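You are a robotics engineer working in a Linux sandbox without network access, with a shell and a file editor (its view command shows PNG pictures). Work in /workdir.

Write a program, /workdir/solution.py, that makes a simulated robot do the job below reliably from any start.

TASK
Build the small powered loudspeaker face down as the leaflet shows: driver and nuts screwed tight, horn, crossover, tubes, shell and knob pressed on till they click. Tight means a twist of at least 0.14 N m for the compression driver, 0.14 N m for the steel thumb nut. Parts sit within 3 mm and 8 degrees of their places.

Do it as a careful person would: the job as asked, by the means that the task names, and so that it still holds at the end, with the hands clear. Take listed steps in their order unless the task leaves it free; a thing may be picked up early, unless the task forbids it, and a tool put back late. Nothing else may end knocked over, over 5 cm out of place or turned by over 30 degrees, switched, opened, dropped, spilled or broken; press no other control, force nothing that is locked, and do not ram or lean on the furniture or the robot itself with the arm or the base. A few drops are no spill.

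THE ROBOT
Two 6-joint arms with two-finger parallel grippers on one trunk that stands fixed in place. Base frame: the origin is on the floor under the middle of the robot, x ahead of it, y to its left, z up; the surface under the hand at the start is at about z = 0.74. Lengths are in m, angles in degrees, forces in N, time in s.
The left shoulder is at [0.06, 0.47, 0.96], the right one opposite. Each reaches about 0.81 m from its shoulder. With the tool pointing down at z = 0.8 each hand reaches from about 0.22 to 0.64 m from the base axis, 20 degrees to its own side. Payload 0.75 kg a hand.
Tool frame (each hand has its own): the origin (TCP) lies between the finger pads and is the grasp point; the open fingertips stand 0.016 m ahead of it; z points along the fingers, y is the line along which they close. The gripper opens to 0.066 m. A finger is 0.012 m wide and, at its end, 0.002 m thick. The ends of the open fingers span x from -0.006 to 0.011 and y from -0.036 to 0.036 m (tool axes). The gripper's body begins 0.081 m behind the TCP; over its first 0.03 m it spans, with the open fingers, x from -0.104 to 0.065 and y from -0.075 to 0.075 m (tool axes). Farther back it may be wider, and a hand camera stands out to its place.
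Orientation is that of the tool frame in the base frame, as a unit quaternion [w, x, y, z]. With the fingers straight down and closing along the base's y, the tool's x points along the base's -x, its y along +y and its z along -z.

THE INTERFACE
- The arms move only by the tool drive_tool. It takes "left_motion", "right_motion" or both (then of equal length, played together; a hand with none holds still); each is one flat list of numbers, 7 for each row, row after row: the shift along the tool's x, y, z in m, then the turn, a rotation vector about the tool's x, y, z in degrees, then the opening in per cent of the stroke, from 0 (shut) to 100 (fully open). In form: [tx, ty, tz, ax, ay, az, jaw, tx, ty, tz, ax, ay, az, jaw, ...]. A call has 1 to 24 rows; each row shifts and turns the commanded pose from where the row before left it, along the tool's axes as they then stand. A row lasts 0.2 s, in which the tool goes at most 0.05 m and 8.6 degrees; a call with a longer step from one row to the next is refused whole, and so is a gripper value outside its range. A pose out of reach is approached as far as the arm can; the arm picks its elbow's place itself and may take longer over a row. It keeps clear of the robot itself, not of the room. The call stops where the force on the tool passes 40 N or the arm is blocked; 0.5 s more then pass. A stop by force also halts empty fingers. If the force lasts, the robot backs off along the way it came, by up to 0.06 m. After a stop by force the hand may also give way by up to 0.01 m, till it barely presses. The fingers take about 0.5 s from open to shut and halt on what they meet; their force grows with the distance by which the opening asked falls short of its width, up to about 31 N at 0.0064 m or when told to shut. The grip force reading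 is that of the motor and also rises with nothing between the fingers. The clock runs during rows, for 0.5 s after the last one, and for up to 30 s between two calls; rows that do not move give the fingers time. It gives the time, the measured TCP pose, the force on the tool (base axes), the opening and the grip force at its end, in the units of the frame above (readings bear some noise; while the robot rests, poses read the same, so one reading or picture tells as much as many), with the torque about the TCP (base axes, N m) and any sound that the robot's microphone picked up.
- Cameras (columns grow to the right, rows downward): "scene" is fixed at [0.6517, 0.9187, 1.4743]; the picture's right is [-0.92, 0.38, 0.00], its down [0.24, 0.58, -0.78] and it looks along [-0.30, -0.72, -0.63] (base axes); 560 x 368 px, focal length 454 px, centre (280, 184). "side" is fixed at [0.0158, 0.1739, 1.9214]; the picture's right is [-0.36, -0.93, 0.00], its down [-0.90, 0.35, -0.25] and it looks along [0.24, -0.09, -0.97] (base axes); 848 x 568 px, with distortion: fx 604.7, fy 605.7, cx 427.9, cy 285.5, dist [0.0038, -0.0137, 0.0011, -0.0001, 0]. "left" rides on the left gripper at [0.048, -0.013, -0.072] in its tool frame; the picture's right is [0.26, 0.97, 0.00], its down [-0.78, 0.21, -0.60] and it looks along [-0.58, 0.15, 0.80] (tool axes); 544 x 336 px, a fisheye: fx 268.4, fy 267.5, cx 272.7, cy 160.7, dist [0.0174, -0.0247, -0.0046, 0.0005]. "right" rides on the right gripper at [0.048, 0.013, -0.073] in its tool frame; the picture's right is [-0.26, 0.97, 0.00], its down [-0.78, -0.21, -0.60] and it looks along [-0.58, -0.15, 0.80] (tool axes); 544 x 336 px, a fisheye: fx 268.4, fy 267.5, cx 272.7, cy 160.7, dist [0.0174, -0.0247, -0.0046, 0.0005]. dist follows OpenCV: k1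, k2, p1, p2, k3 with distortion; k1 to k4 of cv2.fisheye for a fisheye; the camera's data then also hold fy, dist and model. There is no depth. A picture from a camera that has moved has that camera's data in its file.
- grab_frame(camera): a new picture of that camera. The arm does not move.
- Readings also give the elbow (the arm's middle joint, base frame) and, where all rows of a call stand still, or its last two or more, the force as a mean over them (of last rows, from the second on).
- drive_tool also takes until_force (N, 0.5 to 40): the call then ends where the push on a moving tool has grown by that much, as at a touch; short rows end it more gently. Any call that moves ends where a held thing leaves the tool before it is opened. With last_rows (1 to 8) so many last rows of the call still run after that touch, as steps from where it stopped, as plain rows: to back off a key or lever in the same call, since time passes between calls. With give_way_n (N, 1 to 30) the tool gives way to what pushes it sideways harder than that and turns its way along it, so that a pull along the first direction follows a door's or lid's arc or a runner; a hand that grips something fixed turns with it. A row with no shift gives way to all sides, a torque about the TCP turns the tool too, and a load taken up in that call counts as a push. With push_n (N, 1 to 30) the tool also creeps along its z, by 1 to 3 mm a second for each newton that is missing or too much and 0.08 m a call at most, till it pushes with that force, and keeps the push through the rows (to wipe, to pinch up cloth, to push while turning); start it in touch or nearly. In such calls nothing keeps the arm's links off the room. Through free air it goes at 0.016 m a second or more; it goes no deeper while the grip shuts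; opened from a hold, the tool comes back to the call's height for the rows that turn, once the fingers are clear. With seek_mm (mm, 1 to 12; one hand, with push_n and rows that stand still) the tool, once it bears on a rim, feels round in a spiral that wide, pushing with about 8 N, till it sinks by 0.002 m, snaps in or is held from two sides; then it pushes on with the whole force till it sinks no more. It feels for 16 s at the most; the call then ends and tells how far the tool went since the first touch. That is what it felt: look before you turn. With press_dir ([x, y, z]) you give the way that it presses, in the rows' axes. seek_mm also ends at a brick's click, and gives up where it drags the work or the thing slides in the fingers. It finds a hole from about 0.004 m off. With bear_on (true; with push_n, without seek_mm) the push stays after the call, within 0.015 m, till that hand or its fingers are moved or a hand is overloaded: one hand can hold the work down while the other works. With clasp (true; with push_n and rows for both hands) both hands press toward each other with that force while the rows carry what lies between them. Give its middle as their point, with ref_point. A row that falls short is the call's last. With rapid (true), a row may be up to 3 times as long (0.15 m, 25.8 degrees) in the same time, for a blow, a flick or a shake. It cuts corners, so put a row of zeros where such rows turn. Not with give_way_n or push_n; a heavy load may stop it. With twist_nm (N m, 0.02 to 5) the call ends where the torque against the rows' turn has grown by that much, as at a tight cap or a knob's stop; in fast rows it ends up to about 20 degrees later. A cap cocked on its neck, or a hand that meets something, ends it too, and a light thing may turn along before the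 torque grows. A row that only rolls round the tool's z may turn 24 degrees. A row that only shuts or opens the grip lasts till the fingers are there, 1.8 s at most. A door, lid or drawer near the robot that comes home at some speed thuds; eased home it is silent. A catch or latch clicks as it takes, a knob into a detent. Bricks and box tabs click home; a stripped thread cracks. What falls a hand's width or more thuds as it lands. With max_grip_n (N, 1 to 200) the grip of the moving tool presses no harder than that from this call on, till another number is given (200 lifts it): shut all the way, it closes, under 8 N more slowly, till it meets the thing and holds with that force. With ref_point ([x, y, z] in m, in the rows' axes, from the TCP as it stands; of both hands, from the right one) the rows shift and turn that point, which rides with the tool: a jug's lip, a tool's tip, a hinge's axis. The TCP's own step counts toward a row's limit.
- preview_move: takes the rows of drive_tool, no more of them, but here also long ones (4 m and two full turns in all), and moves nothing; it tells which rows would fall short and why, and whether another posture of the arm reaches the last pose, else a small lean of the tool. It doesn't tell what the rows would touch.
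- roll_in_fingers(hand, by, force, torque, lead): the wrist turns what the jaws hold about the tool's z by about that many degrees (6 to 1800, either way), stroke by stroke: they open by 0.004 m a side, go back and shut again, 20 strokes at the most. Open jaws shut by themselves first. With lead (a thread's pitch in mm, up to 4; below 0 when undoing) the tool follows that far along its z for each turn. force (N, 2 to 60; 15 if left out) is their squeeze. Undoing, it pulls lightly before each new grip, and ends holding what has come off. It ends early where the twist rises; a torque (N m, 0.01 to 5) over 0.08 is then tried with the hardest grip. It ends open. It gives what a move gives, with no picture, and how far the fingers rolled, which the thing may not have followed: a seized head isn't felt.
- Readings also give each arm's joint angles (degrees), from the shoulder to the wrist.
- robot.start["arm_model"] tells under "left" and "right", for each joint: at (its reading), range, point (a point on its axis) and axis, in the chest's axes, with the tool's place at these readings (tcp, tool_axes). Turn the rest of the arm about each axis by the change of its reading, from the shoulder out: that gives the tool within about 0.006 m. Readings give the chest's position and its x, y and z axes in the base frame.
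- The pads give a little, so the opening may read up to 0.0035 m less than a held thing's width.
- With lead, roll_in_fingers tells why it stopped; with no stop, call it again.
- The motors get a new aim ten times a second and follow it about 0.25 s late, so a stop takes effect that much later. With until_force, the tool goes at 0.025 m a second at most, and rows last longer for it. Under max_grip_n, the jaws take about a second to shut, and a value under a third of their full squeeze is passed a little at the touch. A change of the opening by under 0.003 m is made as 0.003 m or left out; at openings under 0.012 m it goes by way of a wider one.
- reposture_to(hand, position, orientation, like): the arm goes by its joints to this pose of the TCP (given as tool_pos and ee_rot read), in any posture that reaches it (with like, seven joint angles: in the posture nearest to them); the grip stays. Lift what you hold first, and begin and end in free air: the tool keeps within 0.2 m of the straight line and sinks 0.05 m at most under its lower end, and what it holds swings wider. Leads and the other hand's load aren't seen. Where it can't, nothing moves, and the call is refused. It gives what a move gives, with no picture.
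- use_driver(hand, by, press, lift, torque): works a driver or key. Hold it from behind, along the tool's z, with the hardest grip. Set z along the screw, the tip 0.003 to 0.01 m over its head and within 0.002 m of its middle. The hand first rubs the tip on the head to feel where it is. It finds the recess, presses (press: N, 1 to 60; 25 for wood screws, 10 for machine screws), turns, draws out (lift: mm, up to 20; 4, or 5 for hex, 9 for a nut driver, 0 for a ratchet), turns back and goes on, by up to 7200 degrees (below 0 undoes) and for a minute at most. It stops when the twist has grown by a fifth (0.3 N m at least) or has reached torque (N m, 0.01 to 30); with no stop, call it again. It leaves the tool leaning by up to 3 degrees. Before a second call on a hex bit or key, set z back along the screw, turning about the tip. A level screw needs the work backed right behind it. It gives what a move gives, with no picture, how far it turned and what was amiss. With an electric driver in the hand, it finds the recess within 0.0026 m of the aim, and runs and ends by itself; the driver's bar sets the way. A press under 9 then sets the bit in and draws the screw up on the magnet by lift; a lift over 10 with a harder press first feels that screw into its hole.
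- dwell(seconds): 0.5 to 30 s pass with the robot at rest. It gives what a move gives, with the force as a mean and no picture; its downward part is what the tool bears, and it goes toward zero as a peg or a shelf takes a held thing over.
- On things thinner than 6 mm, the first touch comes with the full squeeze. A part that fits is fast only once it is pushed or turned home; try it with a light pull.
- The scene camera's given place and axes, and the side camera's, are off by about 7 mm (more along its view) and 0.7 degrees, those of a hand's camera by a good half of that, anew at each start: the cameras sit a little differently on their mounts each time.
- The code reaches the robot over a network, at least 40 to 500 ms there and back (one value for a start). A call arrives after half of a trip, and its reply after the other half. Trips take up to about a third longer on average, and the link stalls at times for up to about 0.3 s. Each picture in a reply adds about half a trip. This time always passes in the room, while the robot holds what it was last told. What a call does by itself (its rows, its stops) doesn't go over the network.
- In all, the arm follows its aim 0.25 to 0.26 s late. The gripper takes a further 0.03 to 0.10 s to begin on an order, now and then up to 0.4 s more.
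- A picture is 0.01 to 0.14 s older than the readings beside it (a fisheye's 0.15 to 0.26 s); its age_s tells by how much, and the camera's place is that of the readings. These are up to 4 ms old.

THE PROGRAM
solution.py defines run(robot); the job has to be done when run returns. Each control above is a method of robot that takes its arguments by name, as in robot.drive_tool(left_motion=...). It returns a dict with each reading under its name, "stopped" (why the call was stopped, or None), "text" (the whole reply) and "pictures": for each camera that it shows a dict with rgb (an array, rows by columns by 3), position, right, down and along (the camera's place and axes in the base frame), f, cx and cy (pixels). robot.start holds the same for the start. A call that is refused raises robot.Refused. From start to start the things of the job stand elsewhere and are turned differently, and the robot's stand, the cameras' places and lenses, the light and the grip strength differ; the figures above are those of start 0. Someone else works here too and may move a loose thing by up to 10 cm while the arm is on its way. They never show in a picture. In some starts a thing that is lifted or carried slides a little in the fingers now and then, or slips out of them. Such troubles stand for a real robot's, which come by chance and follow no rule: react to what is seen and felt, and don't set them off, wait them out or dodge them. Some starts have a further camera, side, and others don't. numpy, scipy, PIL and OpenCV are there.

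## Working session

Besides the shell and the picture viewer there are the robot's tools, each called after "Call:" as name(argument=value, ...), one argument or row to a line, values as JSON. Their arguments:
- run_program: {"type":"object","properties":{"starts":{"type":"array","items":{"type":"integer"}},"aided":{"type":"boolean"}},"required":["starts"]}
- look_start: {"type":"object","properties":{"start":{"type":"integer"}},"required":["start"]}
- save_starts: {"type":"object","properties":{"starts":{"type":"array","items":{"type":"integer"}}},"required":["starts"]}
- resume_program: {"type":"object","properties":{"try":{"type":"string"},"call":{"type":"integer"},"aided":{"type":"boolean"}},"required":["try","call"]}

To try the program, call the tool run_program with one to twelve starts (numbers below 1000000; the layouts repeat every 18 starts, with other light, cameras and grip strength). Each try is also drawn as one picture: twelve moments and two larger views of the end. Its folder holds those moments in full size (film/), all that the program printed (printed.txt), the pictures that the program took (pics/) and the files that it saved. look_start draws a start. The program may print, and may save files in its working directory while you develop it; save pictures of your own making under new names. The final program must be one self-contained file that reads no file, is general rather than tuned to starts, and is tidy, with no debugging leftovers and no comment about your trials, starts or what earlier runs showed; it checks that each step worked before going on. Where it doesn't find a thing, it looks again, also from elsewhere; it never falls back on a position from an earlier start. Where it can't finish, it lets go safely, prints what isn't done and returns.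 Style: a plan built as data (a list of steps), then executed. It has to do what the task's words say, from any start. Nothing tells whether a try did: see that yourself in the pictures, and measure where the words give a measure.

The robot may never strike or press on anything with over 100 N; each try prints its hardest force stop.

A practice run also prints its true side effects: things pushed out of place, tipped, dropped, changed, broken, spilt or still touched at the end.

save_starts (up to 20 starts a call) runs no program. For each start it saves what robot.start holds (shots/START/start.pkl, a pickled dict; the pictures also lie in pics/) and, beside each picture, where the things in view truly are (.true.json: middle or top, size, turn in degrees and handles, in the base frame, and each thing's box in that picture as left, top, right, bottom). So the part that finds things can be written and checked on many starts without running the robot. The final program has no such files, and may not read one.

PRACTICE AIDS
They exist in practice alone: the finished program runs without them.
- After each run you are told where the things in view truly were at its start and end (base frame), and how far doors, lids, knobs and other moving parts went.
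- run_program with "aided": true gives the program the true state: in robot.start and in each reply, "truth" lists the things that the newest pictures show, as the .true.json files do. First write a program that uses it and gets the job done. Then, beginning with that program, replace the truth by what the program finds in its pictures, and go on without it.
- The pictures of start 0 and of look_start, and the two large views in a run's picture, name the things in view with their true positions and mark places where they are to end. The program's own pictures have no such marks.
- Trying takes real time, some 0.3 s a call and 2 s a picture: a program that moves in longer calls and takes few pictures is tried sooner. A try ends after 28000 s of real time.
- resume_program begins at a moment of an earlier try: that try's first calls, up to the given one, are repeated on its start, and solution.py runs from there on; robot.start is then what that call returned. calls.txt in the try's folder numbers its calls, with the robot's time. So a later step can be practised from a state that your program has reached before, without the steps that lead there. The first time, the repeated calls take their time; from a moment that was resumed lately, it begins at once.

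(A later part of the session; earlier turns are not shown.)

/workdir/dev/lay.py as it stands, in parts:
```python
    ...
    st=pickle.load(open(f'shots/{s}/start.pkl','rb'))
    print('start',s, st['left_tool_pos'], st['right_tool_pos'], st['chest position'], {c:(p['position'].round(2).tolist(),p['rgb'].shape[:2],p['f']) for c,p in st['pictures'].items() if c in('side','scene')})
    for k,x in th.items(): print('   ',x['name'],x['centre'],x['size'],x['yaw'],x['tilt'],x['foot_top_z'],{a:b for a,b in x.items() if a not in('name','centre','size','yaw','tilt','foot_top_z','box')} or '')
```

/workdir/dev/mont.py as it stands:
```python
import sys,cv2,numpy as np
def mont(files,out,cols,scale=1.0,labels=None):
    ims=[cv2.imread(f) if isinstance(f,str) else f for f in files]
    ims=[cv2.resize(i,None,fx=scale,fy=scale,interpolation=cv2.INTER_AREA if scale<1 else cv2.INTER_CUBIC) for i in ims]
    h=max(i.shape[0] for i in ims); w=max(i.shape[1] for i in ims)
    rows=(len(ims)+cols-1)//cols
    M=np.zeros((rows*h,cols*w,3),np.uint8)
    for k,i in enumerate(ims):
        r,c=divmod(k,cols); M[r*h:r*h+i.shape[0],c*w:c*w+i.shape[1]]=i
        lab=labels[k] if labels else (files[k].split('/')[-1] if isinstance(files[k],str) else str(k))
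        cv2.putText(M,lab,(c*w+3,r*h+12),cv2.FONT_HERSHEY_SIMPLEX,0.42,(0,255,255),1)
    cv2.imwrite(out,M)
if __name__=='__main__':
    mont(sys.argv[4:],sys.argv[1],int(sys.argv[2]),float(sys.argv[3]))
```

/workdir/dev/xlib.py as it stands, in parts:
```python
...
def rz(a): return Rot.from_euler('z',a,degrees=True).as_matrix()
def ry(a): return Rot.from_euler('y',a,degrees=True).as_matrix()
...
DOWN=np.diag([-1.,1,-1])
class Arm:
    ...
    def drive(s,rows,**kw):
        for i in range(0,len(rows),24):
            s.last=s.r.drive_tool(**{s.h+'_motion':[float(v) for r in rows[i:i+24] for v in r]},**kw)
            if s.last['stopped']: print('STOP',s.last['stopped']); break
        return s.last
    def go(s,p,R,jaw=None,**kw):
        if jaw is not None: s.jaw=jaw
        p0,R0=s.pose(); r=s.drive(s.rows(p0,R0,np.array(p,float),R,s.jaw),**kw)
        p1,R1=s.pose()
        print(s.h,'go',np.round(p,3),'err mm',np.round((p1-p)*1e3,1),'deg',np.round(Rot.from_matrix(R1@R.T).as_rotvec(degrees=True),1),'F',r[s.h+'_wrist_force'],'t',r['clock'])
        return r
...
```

View /workdir/view/a.png

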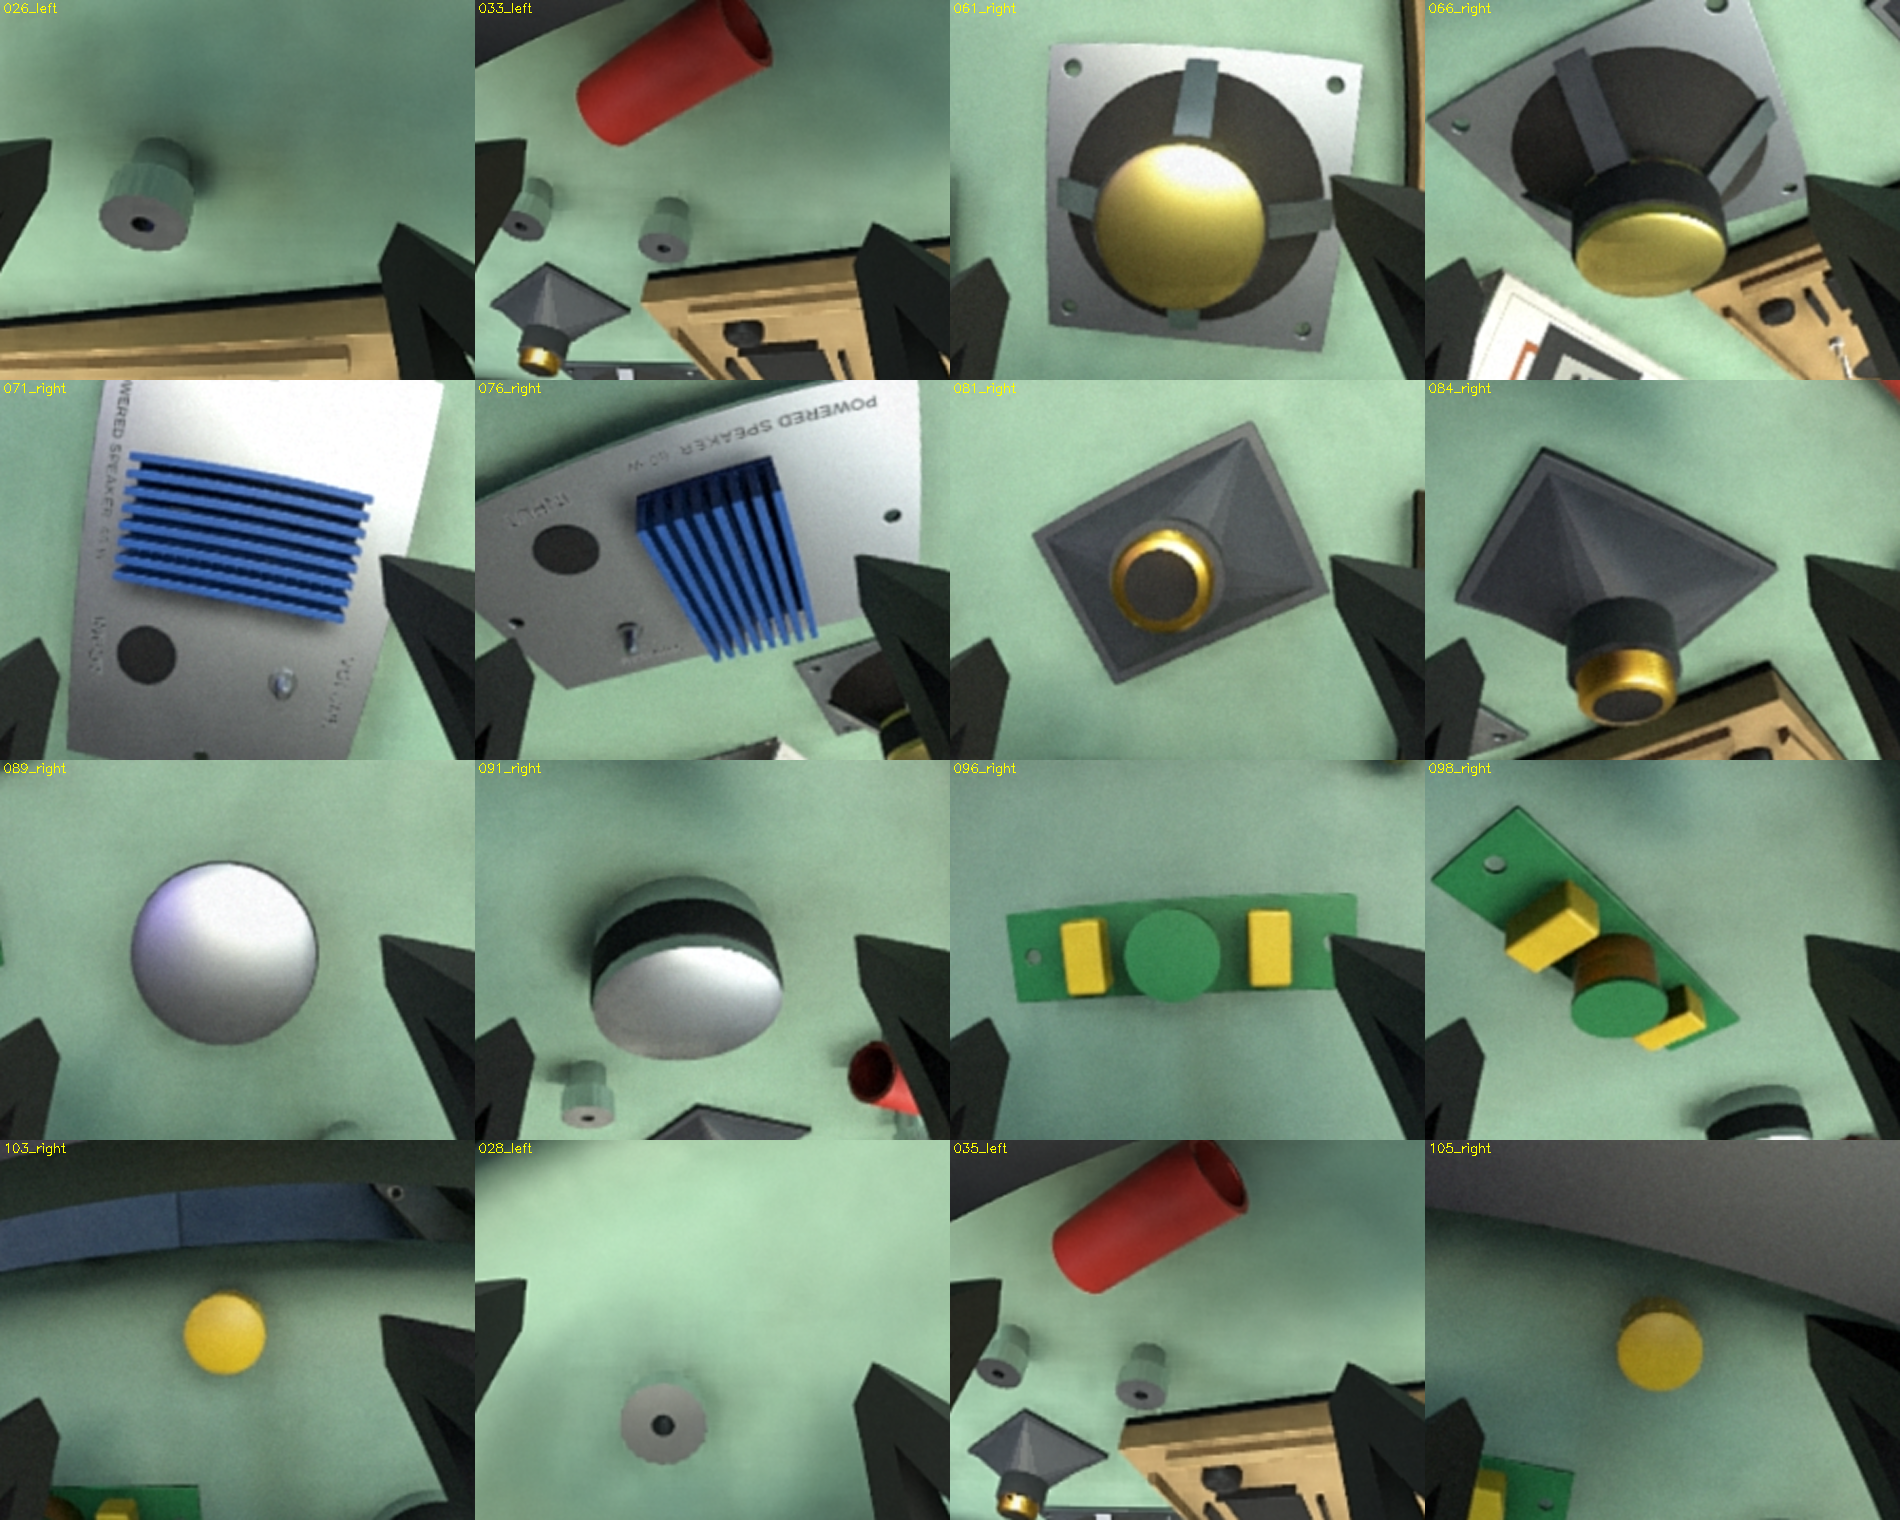

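View /workdir/view/b.png

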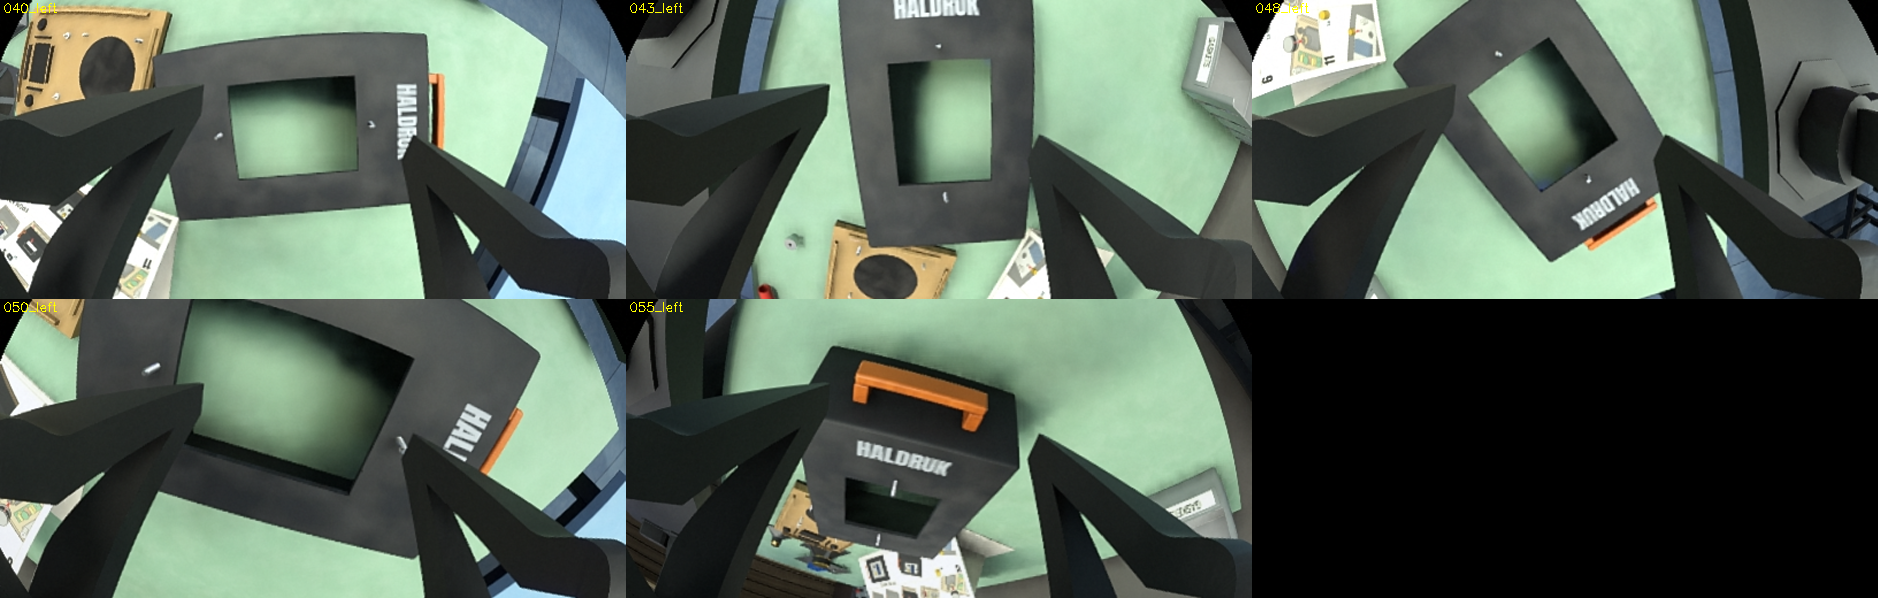

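```bash
cd /workdir
mkdir -p src; cat > src/a_geometry.py <<'E'
import itertools
from dataclasses import dataclass, field

import cv2
import numpy as np
from scipy.spatial.transform import Rotation

MM = 0.001
UP = np.array([0.0, 0.0, 1.0])


# ---------------------------------------------------------------- geometry

def turn(vector):
    """Rotation matrix of a rotation vector in radians."""
    return cv2.Rodrigues(np.asarray(vector, float))[0]


def rotvec(matrix):
    return Rotation.from_matrix(matrix).as_rotvec()


def about(axis, degrees):
    return turn(np.eye(3)["xyz".index(axis)] * np.radians(degrees))


def pose(position=(0, 0, 0), rotation=np.eye(3)):
    result = np.eye(4)
    result[:3, :3], result[:3, 3] = rotation, position
    return result


def flat_pose(x, y, z, yaw=0.0):
    return pose((x, y, z), about("z", yaw))


def inverse(a):
    return pose(-a[:3, :3].T @ a[:3, 3], a[:3, :3].T)


def apply(a, points):
    return np.asarray(points) @ a[:3, :3].T + a[:3, 3]


def nudge(step):
    """Pose of a shift and a rotation vector."""
    return pose(step[:3], turn(step[3:6]))


def step_of(a):
    return np.r_[a[:3, 3], rotvec(a[:3, :3])]


def yaw_of(a):
    return np.degrees(np.arctan2(a[1, 0] - a[0, 1], a[0, 0] + a[1, 1]))


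def wrap(degrees, period=360.0):
    return (degrees + period / 2) % period - period / 2


def unit(v):
    v = np.asarray(v, float)
    return v / np.maximum(np.linalg.norm(v, axis=-1, keepdims=True), 1e-12)


def norm(v):
    return float(np.linalg.norm(v))


def angle_between(a, b):
    return float(np.degrees(np.arccos(np.clip(unit(a) @ unit(b), -1, 1))))


E
cat > src/b_shapes.py <<'E'
# ---------------------------------------------------------------- shapes

# Rough colours. None stands for bare metal, which may look like anything.
COLOURS = {
    "table": (150, 195, 155), "wood": (185, 145, 85), "black": (38, 38, 38), "white": (205, 205, 200),
    "grey": (85, 85, 90), "green": (45, 130, 70), "yellow": (215, 175, 45), "red": (185, 45, 40),
    "blue": (45, 85, 165), "orange": (215, 115, 45), "copper": (110, 70, 30), "finger": (28, 30, 26),
    "shell": (58, 58, 62), "bore": (40, 45, 42), "brass": None, "steel": None, "plate": None, "unknown": None,
}
MATERIALS = list(COLOURS)
PALETTE = np.array([COLOURS[m] or (np.nan,) * 3 for m in MATERIALS], float)
BOX_FACES = ((0, 1, 2), (4, 6, 5), (0, 4, 1), (1, 5, 2), (2, 6, 3), (3, 7, 0))
BOX_EDGES = [(i, (i + 1) % 4) for i in range(4)] + [(4 + i, 4 + (i + 1) % 4) for i in range(4)] + [
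    (i, i + 4) for i in range(4)]


class Shape:
    """A rigid thing made of six-sided blocks and upright cones, given in mm and kept in m."""

    def __init__(self):
        self.blocks, self.cones, self.lines, self.rings = [], [], [], []
        self.corners = np.zeros((0, 3))
        self.sampled = {}

    def hull(self, material, corners, edges=BOX_EDGES):
        corners = np.array(corners, float) * MM
        planes = []
        for face in BOX_FACES:
            a, b, c = corners[list(face)]
            normal = unit(np.cross(b - a, c - a))
            normal *= np.sign(normal @ (a - corners.mean(0)))
            planes.append(np.r_[normal, (corners @ normal).max()])
        self.blocks.append((np.array(planes), MATERIALS.index(material)))
        self.lines += [(corners[i], corners[j]) for i, j in edges]
        self.corners = np.vstack([self.corners, corners])
        return self

    def box(self, material, x, y, length, width, bottom, top, taper=None, edges=BOX_EDGES):
        levels = ((length, width, bottom), (*(taper or (length, width)), top))
        return self.hull(material, [(x + i * a / 2, y + j * b / 2, z) for a, b, z in levels
                                    for i, j in ((-1, -1), (1, -1), (1, 1), (-1, 1))], edges)

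    def cone(self, material, x, y, radius, bottom, top, top_radius=None):
        top_radius = radius if top_radius is None else top_radius
        self.cones.append(np.r_[np.array([x, y, radius, top_radius, bottom, top]) * MM, MATERIALS.index(material)])
        for r, z in ((radius, bottom), (top_radius, top)):
            self.rings.append(np.array([x, y, z, r]) * MM)
            rim = [(x + r * np.cos(a), y + r * np.sin(a), z) for a in np.arange(8) * np.pi / 4]
            self.corners = np.vstack([self.corners, np.array(rim) * MM])
        return self

    def spot(self, material, x, y, radius, z):
        """A round mark or hole in a level face."""
        self.cone(material, x, y, radius, z - 0.05, z + 0.05)
        del self.rings[-2]
        return self

    def outline(self, eye, spacing):
        """Points on all edges and on the cones' contours as seen from eye, with the edges' directions."""
        key = round(np.log(spacing) * 4)
        spacing = np.exp(key / 4)
        if key not in self.sampled:
            parts = [along_line(a, b, spacing) for a, b in self.lines]
            for x, y, z, r in self.rings:
                count = max(8, int(2 * np.pi * r / spacing))
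                a = np.arange(count) * 2 * np.pi / count
                parts.append(np.c_[x + r * np.cos(a), y + r * np.sin(a), z + 0 * a, -np.sin(a), np.cos(a), 0 * a])
            self.sampled[key] = np.vstack(parts)
        parts = [self.sampled[key]]
        for x, y, r0, r1, z0, z1, _ in self.cones:
            away = np.hypot(eye[0] - x, eye[1] - y)
            at_eye = r0 + (r1 - r0) * (eye[2] - z0) / (z1 - z0)
            if z1 - z0 > 1.5 * MM and abs(at_eye) < away:
                for side in (-1, 1):
                    a = np.arctan2(eye[1] - y, eye[0] - x) + side * np.arccos(at_eye / away)
                    ends = [np.array([x + r * np.cos(a), y + r * np.sin(a), z]) for r, z in ((r0, z0), (r1, z1))]
                    parts.append(along_line(*ends, spacing))
        both = np.vstack(parts)
        return both[:, :3], both[:, 3:]

    def cast(self, eye, rays):
        """Distance, material and face number of the first hit of each unit ray from eye."""
        count = len(rays)
        depth, material, face = np.full(count, np.inf), np.zeros(count, int), np.zeros(count, int)
        low, high = self.corners.min(0) - 5 * MM, self.corners.max(0) + 5 * MM
        rays = np.where(np.abs(rays) < 1e-9, 1e-9, rays)
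        t0, t1 = (low - eye) / rays, (high - eye) / rays
        chosen = np.flatnonzero(np.maximum(np.minimum(t0, t1).max(1), 0) < np.maximum(t0, t1).min(1))
        if not len(chosen):
            return depth, material, face
        d = rays[chosen]
        hits, kinds, faces = [], [], []
        for planes, kind in self.blocks:
            slope = planes[:, :3] @ d.T
            with np.errstate(divide="ignore", invalid="ignore"):
                t = (planes[:, 3] - planes[:, :3] @ eye)[:, None] / slope
            entering = np.where(slope < 0, t, -np.inf)
            enter, leave = entering.max(0), np.where(slope >= 0, t, np.inf).min(0)
            hits.append(np.where((enter < leave) & (enter > 0), enter, np.inf))
            kinds.append(kind)
            faces.append(np.argmax(planes[:, :3] @ np.array([1.0, 3.0, 9.0]) @ np.eye(6)) * 0
                         + np.rint(planes[:, :3] @ (7, 31, 101)).astype(int)[entering.argmax(0)])
        for x, y, r0, r1, z0, z1, kind in self.cones:
            flare = (r1 - r0) / (z1 - z0)
            ox, oy, at_eye = eye[0] - x, eye[1] - y, r0 + flare * (eye[2] - z0)
            a = d[:, 0] ** 2 + d[:, 1] ** 2 - (flare * d[:, 2]) ** 2
            b = ox * d[:, 0] + oy * d[:, 1] - at_eye * flare * d[:, 2]
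            with np.errstate(divide="ignore", invalid="ignore"):
                wall = (-b - np.sqrt(b * b - a * (ox * ox + oy * oy - at_eye ** 2))) / a
            height = eye[2] + wall * d[:, 2]
            wall = np.where((height >= z0) & (height <= z1) & (wall > 0), wall, np.inf)
            z, r = (z1, r1) if eye[2] > z1 else (z0, r0)
            cap = (z - eye[2]) / d[:, 2]
            cap = np.where((cap > 0) & (np.hypot(ox + cap * d[:, 0], oy + cap * d[:, 1]) <= r), cap, np.inf)
            hits.append(np.minimum(wall, cap))
            kinds.append(int(kind))
            faces.append(np.where(cap < wall, 101, 500))
        first, columns = np.argmin(hits, 0), np.arange(len(d))
        depth[chosen] = np.array(hits)[first, columns]
        material[chosen], face[chosen] = np.array(kinds)[first], np.array(faces)[first, columns]
        return depth, material, face


def along_line(a, b, spacing):
    count = max(1, int(round(norm(b - a) / spacing)))
    share = (np.arange(count)[:, None] + 0.5) / count
    return np.c_[a + share * (b - a), np.tile(unit(b - a), (count, 1))]


E
sed -i 's/faces.append(np.argmax(planes\[:, :3\] @ np.array(\[1.0, 3.0, 9.0\]) @ np.eye(6)) \* 0/faces.append(np.rint(planes[:, :3] @ (7, 31, 101)).astype(int)[entering.argmax(0)])/; /^                         + np.rint(planes/d' src/b_shapes.py
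cat > src/d_vision.py <<'E'
# ---------------------------------------------------------------- pictures

class Picture:
    """One picture with its lens and the camera pose that came with it."""

    def __init__(self, data):
        self.rgb = np.asarray(data["rgb"], np.float32)
        self.smooth = cv2.GaussianBlur(self.rgb, (0, 0), 0.6)
        self.height, self.width = self.rgb.shape[:2]
        self.focal = np.array([data["f"], data.get("fy", data["f"])])
        self.centre = np.array([data["cx"], data["cy"]]) - 0.5
        self.fisheye = data.get("model") == "fisheye"
        self.dist = np.r_[data.get("dist", np.zeros(5))]
        u, _, vt = np.linalg.svd(np.c_[data["right"], data["down"], data["along"]])
        self.read = pose(data["position"], u @ vt)
        self.pose = self.read
        self.usable = np.ones((self.height, self.width), np.uint8)
        if self.fisheye:
            rows, columns = np.indices(self.usable.shape)
            self.usable[np.hypot(columns - self.centre[0], rows - self.centre[1]) > 0.5 * self.width - 4] = 0
        self.usable[:2] = self.usable[-2:] = self.usable[:, :2] = self.usable[:, -2:] = 0

    def bend(self, r):
        """Distorted radius of the angle (fisheye) or tangent (other lenses) r."""
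        k, s = self.dist, r * r
        return r * (1 + s * (k[0] + s * (k[1] + (s * (k[2] + s * k[3]) if self.fisheye else 0))))

    def project(self, points):
        """Pixels of points in the camera frame; far outside the picture for those behind it."""
        side = np.maximum(np.hypot(points[..., 0], points[..., 1]), 1e-9)
        angle = np.arctan2(side, points[..., 2])
        limit = 1.3 if self.fisheye else 0.9
        radius = self.bend(np.minimum(angle, limit) if self.fisheye else np.tan(np.minimum(angle, limit)))
        radius = radius + np.maximum(angle - limit, 0)
        return points[..., :2] * (radius / side)[..., None] * self.focal + self.centre

    def rays(self, pixels):
        flat = (np.asarray(pixels, float) - self.centre) / self.focal
        radius = np.maximum(np.linalg.norm(flat, axis=-1), 1e-9)
        r = np.minimum(radius, 1.3)
        for _ in range(5):
            r = np.minimum(r * radius / self.bend(r), 1.3)
        angle = r if self.fisheye else np.arctan(r)
        return np.concatenate([flat * (np.sin(angle) / radius)[..., None], np.cos(angle)[..., None]], -1)

    def sample(self, image, pixels, how=cv2.INTER_LINEAR):
        grid = np.asarray(pixels, np.float32)
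        if grid.size == 0:
            return np.zeros(grid.shape[:-1] + image.shape[2:], image.dtype)
        flat = grid.reshape(-1, 2)
        flat = np.pad(flat, ((0, -len(flat) % 512), (0, 0))).reshape(-1, 512, 2)
        values = cv2.remap(image, flat, None, how, borderMode=cv2.BORDER_CONSTANT)
        return values.reshape(-1, *image.shape[2:])[:grid.size // 2].reshape(grid.shape[:-1] + image.shape[2:])

    def sees(self, pixels):
        return self.sample(self.usable, pixels, cv2.INTER_NEAREST) > 0


def cast_all(bodies, rays):
    """First hits of camera rays on bodies, which are pairs of a shape and its pose in the camera frame."""
    depth, material, face = np.full(len(rays), np.inf), np.zeros(len(rays), int), np.zeros(len(rays), int)
    for shape, place in bodies:
        t, m, f = shape.cast(inverse(place)[:3, 3], rays @ place[:3, :3])
        nearer = t < depth
        depth[nearer], material[nearer], face[nearer] = t[nearer], m[nearer], f[nearer]
    return depth, material, face


class Edges:
    """The edges of one body that a picture should show, and the picture's edges found across them."""

    def __init__(self, picture, shape, place, others=(), spacing=3.0, backdrop="table"):
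        self.picture, self.place = picture, place
        eye = inverse(place)[:3, 3]
        near = np.linalg.norm(np.clip(eye, shape.corners.min(0), shape.corners.max(0)) - eye)
        points, directions = shape.outline(eye, spacing * max(near, 0.07) / picture.focal[0])
        seen = apply(place, points)
        pixels = picture.project(seen)
        tangent = picture.project(seen + 1e-4 * directions @ place[:3, :3].T) - pixels
        distance = np.linalg.norm(seen, axis=1)
        keep = picture.sees(pixels) & (np.linalg.norm(tangent, axis=1) > 0.3e-4 * picture.focal[0] / distance)
        points, seen, pixels, distance = points[keep], seen[keep], pixels[keep], distance[keep]
        normal = unit(tangent[keep]) @ np.array([[0.0, 1.0], [-1.0, 0.0]])
        rays = np.vstack([unit(seen), picture.rays(pixels - 0.7 * normal), picture.rays(pixels + 0.7 * normal)])
        depth, material, face = (a.reshape(3, -1) for a in cast_all([(shape, place), *others], rays))
        material = np.where(np.isfinite(depth), material, MATERIALS.index(backdrop))
        alike = material[1] == material[2]
        with np.errstate(invalid="ignore"):
            gap = np.abs(depth[1] - depth[2]) > 4 * MM
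        keep = (depth[0] > distance - 0.6 * MM) & (~alike | (face[1] != face[2]))
        keep &= np.isfinite(depth[1:]).any(0) & (depth[1:].min(0) > distance - 6 * MM)
        self.points, self.seen, self.pixels, self.normal = points[keep], seen[keep], pixels[keep], normal[keep]
        self.material, self.distance = material[1:, keep], distance[keep]
        change = PALETTE[self.material[1]] - PALETTE[self.material[0]]
        self.signed = np.linalg.norm(np.nan_to_num(change), axis=1) > 50
        self.change = unit(np.nan_to_num(change))
        self.weight = np.where(self.signed, 1.0, np.where(alike[keep], np.where(gap[keep], 0.3, 0.2), 0.7))

    def __len__(self):
        return len(self.points)

    def rate(self, slope, level):
        """How much a colour slope across each edge looks like that edge, from 0 to 1."""
        size = np.linalg.norm(slope, axis=-1)
        along = np.maximum(np.einsum("n...c,nc->n...", slope, self.change), 0)
        signed = self.signed.reshape((-1,) + (1,) * (size.ndim - 1))
        strength = np.where(signed, along * along / np.maximum(size, 1e-6), size) / (2.5 + 0.03 * level)
        return strength ** 2 / (1 + strength ** 2), size

    def search(self, reach):
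        """Finds the likeliest edges within reach pixels along each normal."""
        steps = np.arange(-reach - 2, reach + 3.0)
        line = self.pixels[:, None] + steps[None, :, None] * self.normal[:, None]
        tangent = (self.normal @ np.array([[0.0, -1.0], [1.0, 0.0]]))[:, None]
        profile = sum(self.picture.sample(self.picture.smooth, line + k * tangent) for k in (-1, 0, 1)) / 3
        usable = self.picture.sees(line)
        score, size = self.rate((profile[:, 2:] - profile[:, :-2]) / 2, profile[:, 1:-1].mean(-1))
        before, here, after = size[:, :-2], size[:, 1:-1], size[:, 2:]
        peak = (here >= before) & (here > after) & usable[:, :-4] & usable[:, 4:]
        fine = steps[2:-2] + np.where(peak, 0.5 * (before - after) / np.minimum(before - 2 * here + after, -1e-6), 0)
        score = np.where(peak, score[:, 1:-1], 0)
        best = np.argsort(-score, axis=1)[:, :4]
        self.offsets, self.scores = np.take_along_axis(fine, best, 1), np.take_along_axis(score, best, 1)
        slopes = [(self.picture.project(self.seen + 1e-5 * axis) - self.pixels) / 1e-5 for axis in np.eye(3)]
        by_shift = np.stack([(s * self.normal).sum(1) for s in slopes], 1) @ self.place[:3, :3]
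        self.jacobian = np.c_[by_shift, np.cross(self.points, by_shift)]
        return self

    def match(self, moved, blur):
        """Offsets still to go and their weights, when the edges have moved so far along their normals."""
        miss = self.offsets - moved[:, None]
        share = self.scores * np.exp(-0.5 * (miss / blur) ** 2)
        total = share.sum(1)
        return (share * miss).sum(1) / np.maximum(total, 1e-9), self.weight * total / (total + 0.15)

    def support(self, blur=1.0):
        """Share of the expected edges that the picture shows."""
        if not len(self):
            return 0.0
        found = (self.scores * np.exp(-0.5 * (self.offsets / blur) ** 2)).max(1)
        return float(found @ self.weight / self.weight.sum())


def fit(scene_of, spread, reaches=(8, 4, 2), start=None, spacing=3.0, noise=1.2):
    """Fits parameters with a normal prior to pictures.

    scene_of(parameters) lists views; a view is (picture, bodies to fit, other bodies, backdrop).
    Returns the parameters, their covariance and the last Edges of each fitted body.
    """
    spread = np.asarray(spread, float)
    root = np.diag(spread) if spread.ndim == 1 else np.linalg.cholesky(spread)
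    x = np.zeros(len(root)) if start is None else np.linalg.solve(root, start)

    def places(values):
        return [place for view in scene_of(root @ values) for _, place in view[1]]

    def edges_at(values, reach):
        return [Edges(picture, *body, [*bodies[:i], *bodies[i + 1:], *others], spacing, backdrop).search(reach)
                for picture, bodies, others, backdrop in scene_of(root @ values) for i, body in enumerate(bodies)]

    for reach in reaches:
        edges, base = edges_at(x, reach), [inverse(p) for p in places(x)]
        chain = np.array([[small_step(b @ p) for b, p in zip(base, places(x + 1e-3 * axis))]
                          for axis in np.eye(len(x))]) / 1e-3
        slopes = [e.jacobian @ chain[:, i].T for i, e in enumerate(edges)]
        step = np.zeros(len(x))
        for blur in np.geomspace(max(0.6 * reach, 0.8), max(0.2 * reach, 0.6), 8):
            information, pull = np.eye(len(x)), -(x + step)
            for e, slope in zip(edges, slopes):
                miss, weight = e.match(slope @ step, blur)
                weight = weight / (noise * max(blur, 1.0)) ** 2
                information += slope.T @ (slope * weight[:, None])
                pull += slope.T @ (weight * miss)
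            step += np.linalg.solve(information, pull)
        x = x + step
    for e, slope in zip(edges, slopes):
        e.offsets = e.offsets - (slope @ step)[:, None]
    return root @ x, root @ np.linalg.inv(information) @ root.T, edges


def small_step(a):
    return np.r_[a[:3, 3], (a[2, 1] - a[1, 2]) / 2, (a[0, 2] - a[2, 0]) / 2, (a[1, 0] - a[0, 1]) / 2]


def best_shifts(edges, reach, stride=2, count=3):
    """Shifts in pixels, best first, that lay the expected edges on those of the picture, with their scores."""
    picture = edges[0].picture
    blurred = cv2.GaussianBlur(picture.rgb, (0, 0), 0.6 * stride)
    gradient = [cv2.Sobel(blurred, cv2.CV_32F, *order, ksize=1) * 0.5 * picture.usable[..., None]
                for order in ((1, 0), (0, 1))]
    steps = np.arange(-(reach // stride), reach // stride + 1) * stride
    shifts = np.stack(np.meshgrid(steps, steps), -1)
    total = np.zeros(shifts.shape[:2])
    for e in edges:
        where = e.pixels[:, None, None] + shifts
        slope = sum(picture.sample(g, where) * e.normal[:, k, None, None, None].astype(np.float32)
                    for k, g in enumerate(gradient))
        score, _ = e.rate(0.7 * slope, picture.sample(blurred.mean(-1), where))
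        total += np.tensordot(e.weight, score, 1)
    total /= max(sum(e.weight.sum() for e in edges), 1e-6)
    peaks = np.argwhere(total >= cv2.dilate(total, np.ones((3, 3))))
    peaks = sorted(peaks, key=lambda p: -total[p[0], p[1]])[:count]
    return [(shifts[r, c].astype(float), float(total[r, c])) for r, c in peaks]


E
cat > dev/lib.py <<'E'
"""dev loader: executes the src modules in one namespace"""
import glob,json,pickle,sys,time,os
for _f in sorted(glob.glob('/workdir/src/*.py')):
    exec(compile(open(_f).read(),_f,'exec'),globals())
from mont import mont
np.set_printoptions(suppress=True,precision=3,linewidth=200)
def load(f):
    f=f[:-4] if f.endswith('.png') else f
    d=json.load(open(f+'.json')); d['rgb']=cv2.imread(f+'.png')[...,::-1]
    p=Picture(d); p.name=os.path.basename(f); return p
def draw(pic,edges,scale=2,crop=None,matches=False):
    im=cv2.resize(pic.rgb.astype(np.uint8)[...,::-1],None,fx=scale,fy=scale,interpolation=cv2.INTER_CUBIC)
    for e in edges:
        ok=(e.scores*np.exp(-.5*e.offsets**2)).max(1)>0.3 if hasattr(e,'scores') and len(e) else np.ones(len(e),bool)
        for p,o in zip(e.pixels,ok):
            cv2.circle(im,tuple(np.rint(((p+.5)*scale-.5)*8).astype(int)),6,(255,255,0) if o else (0,0,255),-1,cv2.LINE_AA,3)
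    if crop is not None: im=im[max(0,int(crop[1]*scale)):int(crop[3]*scale),max(0,int(crop[0]*scale)):int(crop[2]*scale)]
    return im
def ortho(pic,place,z,x0,x1,y0,y1,res):
    """view of plane z (mm) of a body; place = body in camera; x right, y up"""
    X,Y=np.meshgrid(np.arange(x0,x1,res),np.arange(y1,y0,-res))
    P=np.stack([X,Y,0*X+z],-1)*MM
    im=pic.sample(pic.rgb,pic.project(apply(place,P)),cv2.INTER_CUBIC).clip(0,255).astype(np.uint8)[...,::-1].copy()
    for x in range(int(np.ceil(x0/10))*10,int(x1),10):
        for y in range(int(np.ceil(y0/10))*10,int(y1),10):
            cv2.circle(im,(int((x-x0)/res),int((y1-y)/res)),2 if x%50==0 and y%50==0 else 1,(0,0,255) if x%50==0 and y%50==0 else (255,255,0),-1)
    return im
E
cat > dev/m1.py <<'E'
from lib import *
P='/workdir/runs/005_start1/pics/'
b=Shape().box('wood',0,0,290,190,3,18).spot('black',-65,0,48,18)
ims=[]
for f in ['003_left','006_left','011_left']:
    pic=load(P+f)
    place=inverse(pic.read)@flat_pose(.44,.03,.74,-90)
    e=Edges(pic,b,place); sh=best_shifts([e],40); print(sh)
    s=sh[0][0]/pic.focal
    place=nudge([0,0,0,-s[1],s[0],0])@place
    x,C,ed=fit(lambda x:[(pic,[(b,nudge(x)@place)],[],'table')],[.01]*3+[.05]*3,(12,8,4,2))
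    place=nudge(x)@place
    print(step_of(inverse(pic.read)@flat_pose(.44,.03,.74,-90)@inverse(place))*[1e3,1e3,1e3,57.3,57.3,57.3],ed[0].support())
    ims.append(draw(pic,ed,1.7)); ims.append(ortho(pic,place,18,-155,155,-100,100,0.34))
mont(ims[:4],'/workdir/view/a.png',2)
E
cd dev; python3 m1.py
```

```text
[(array([2., 4.]), 0.33609955273792214), (array([-4., 16.]), 0.18720097212474182), (array([-6., 22.]), 0.17407303534217394)]
[12.187 -4.673  3.882  0.212 -2.211 -3.259] 0.5552529755177072
[(array([-8.,  4.]), 0.24823909400596963), (array([ -4., -10.]), 0.2175744839411412), (array([-18.,   4.]), 0.1873709208509366)]
[12.487  1.73   7.01   1.048 -0.855 -2.175] 0.4021212150777084
[(array([-10.,   8.]), 0.23381498304925094), (array([-8.,  4.]), 0.22905907829200478), (array([2., 4.]), 0.20226675794352444)]
[ 8.176 10.01   6.951  3.451  1.267 -1.619] 0.4180316685054131
```

View /workdir/view/a.png

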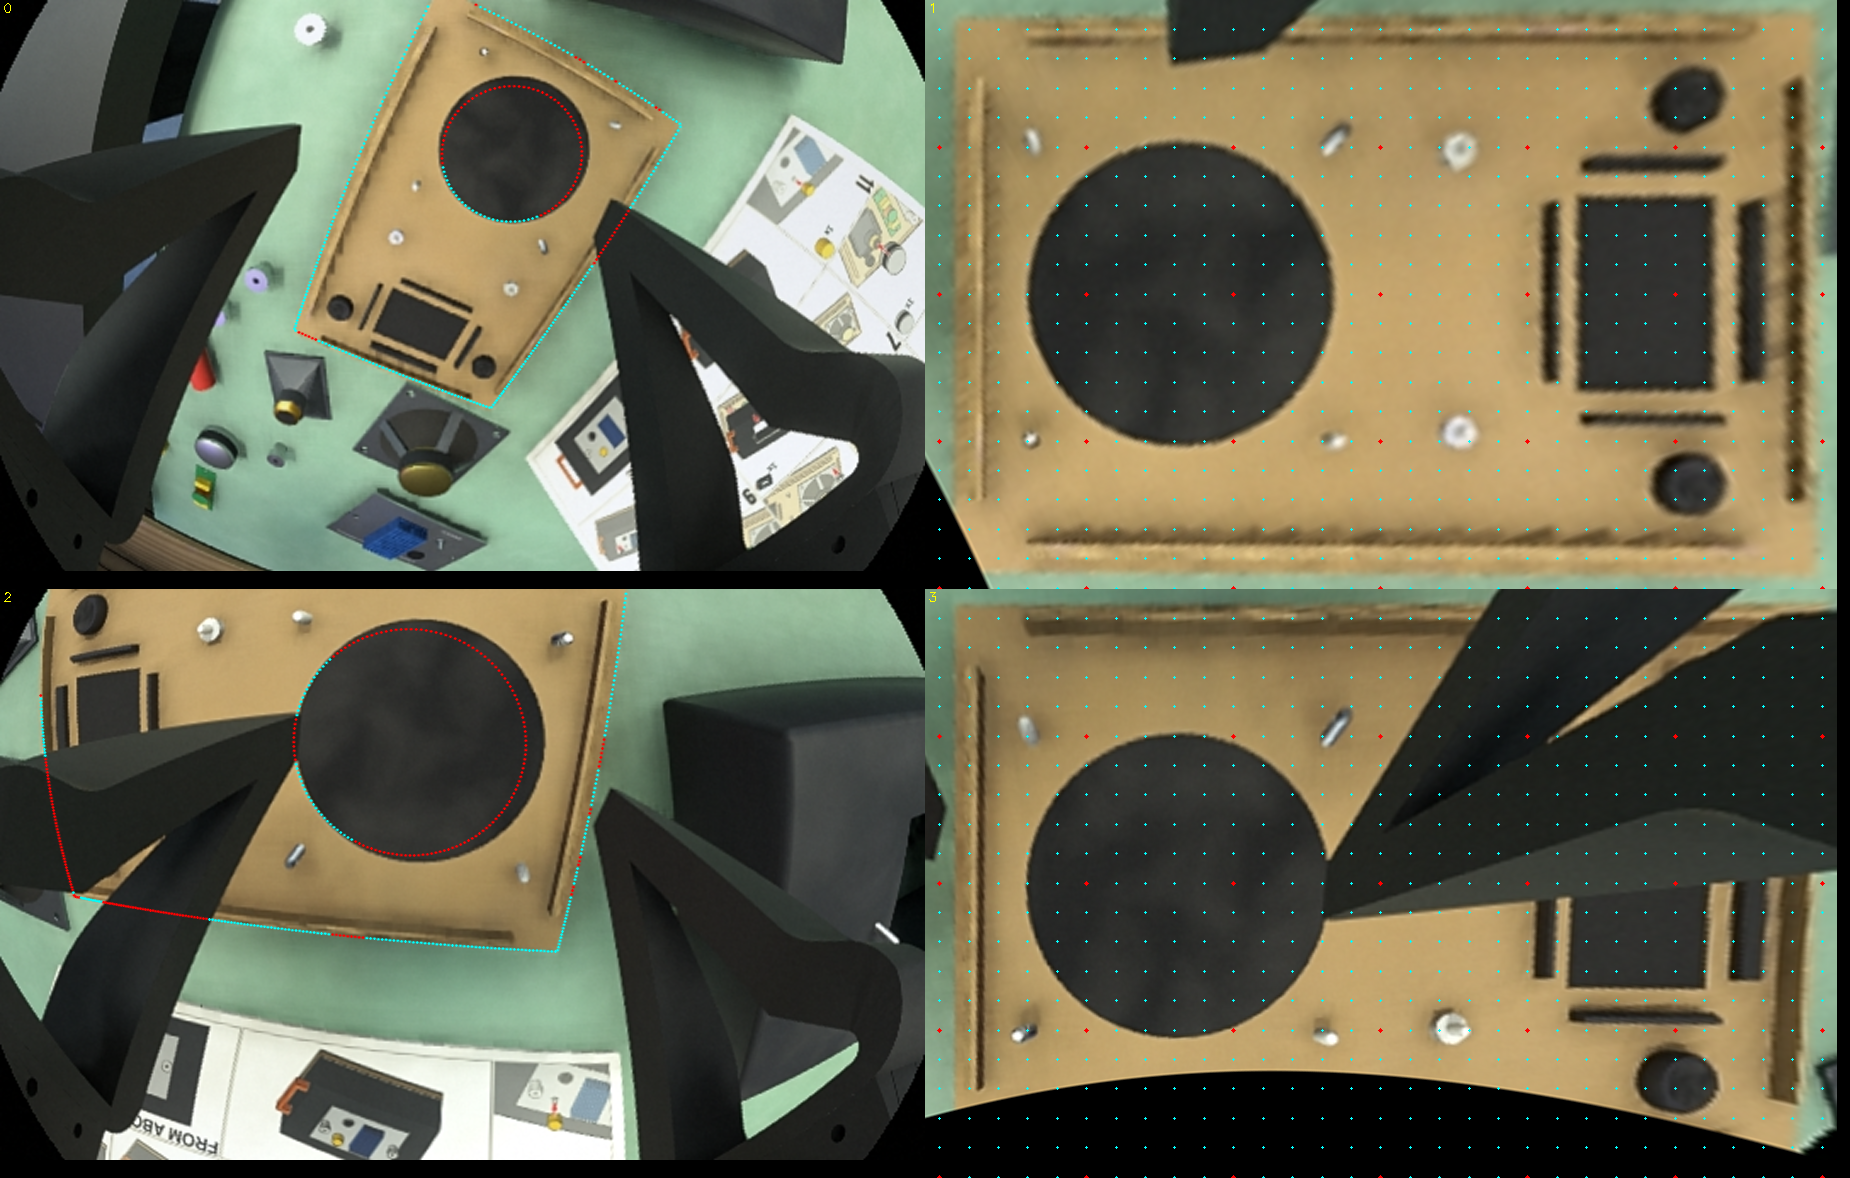

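```bash
cd /workdir; cat >> dev/xlib.py <<'E'
class Rec:
    """records every reply (without pixels) in log.pkl"""
    def __init__(s,robot):
        s.r=robot; s.log=[]; s.start=robot.start; s.Refused=robot.Refused; s.add('start',{},robot.start)
    def add(s,name,kw,r):
        s.log.append((name,kw,{k:(v if k!='pictures' else {c:{a:b for a,b in p.items() if a!='rgb'} for c,p in v.items()}) for k,v in r.items()}))
    def __getattr__(s,name):
        def f(**kw):
            r=getattr(s.r,name)(**kw); s.add(name,kw,r); return r
        return f
    def save(s): pickle.dump(s.log,open('log.pkl','wb'))
E
cat > solution.py <<'E'
import sys,os
sys.path.insert(0,'/workdir/dev')
from xlib import *
def run(robot):
    robot=Rec(robot); t0=time.time()
    L=Arm(robot,'left'); R=Arm(robot,'right')
    R.go([0.3,-0.4,1.0],DOWN)
    L.go([0.3,0.45,1.0],DOWN); L.go([0.3,0.68,0.95],rz(90)@DOWN); L.go([0.33,0.68,0.82],rz(0)@ry(25)@DOWN)
    for j in (100,70,40,15,0,30):
        r=L.drive([[0]*6+[j]]*3); print(j,r['left_grip_width'],r['left_finger_force']); robot.grab_frame(camera='left')
    L.go([0.33,0.68,0.95],DOWN,jaw=100); L.go([0.42,0.12,0.95],rz(-45)@DOWN); L.go([0.42,0.12,0.84],rz(-45)@DOWN)
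    def steps(seq,still=0,**kw):
        for d in seq:
            p0,R0=L.pose(); 
            r=L.drive([list(R0.T@np.array(d)*1e-3)+[0,0,0,100]]+[[0]*6+[100]]*still,**kw)
            p1,R1=L.pose(); print('step',d,np.round((p1-p0)*1e3,1),np.round(Rot.from_matrix(R1@R0.T).as_rotvec(degrees=True),1),r['left_wrist_force'],r['clock'])
    steps([[0,0,0]]*2+[[2,0,0]]*6+[[-2,0,0]]*8+[[0,0,2]]*6+[[0,0,-2]]*7)
    steps([[0,2,0]]*4+[[0,-2,0]]*5,still=6)
    print(time.time()-t0)
    L.go([0.42,0.12,0.95],rz(-45)@DOWN)
    # mutual view
    L.go([0.33,0.07,0.93],rz(-70)@ry(-10)@DOWN)
    for yaw in (0,90,-90):
        R.go([0.33,-0.13,0.92],rz(yaw)@DOWN); robot.grab_frame(camera='left')
    R.go([0.3,-0.4,0.95],DOWN); R.go([0.3,-0.62,0.82],ry(25)@DOWN)
    for j in (100,70,40,15,0,30):
        r=R.drive([[0]*6+[j]]*3); print(j,r['right_grip_width']); robot.grab_frame(camera='right')
    print(time.time()-t0)
    robot.save()
E
```

```text
(no output)
```

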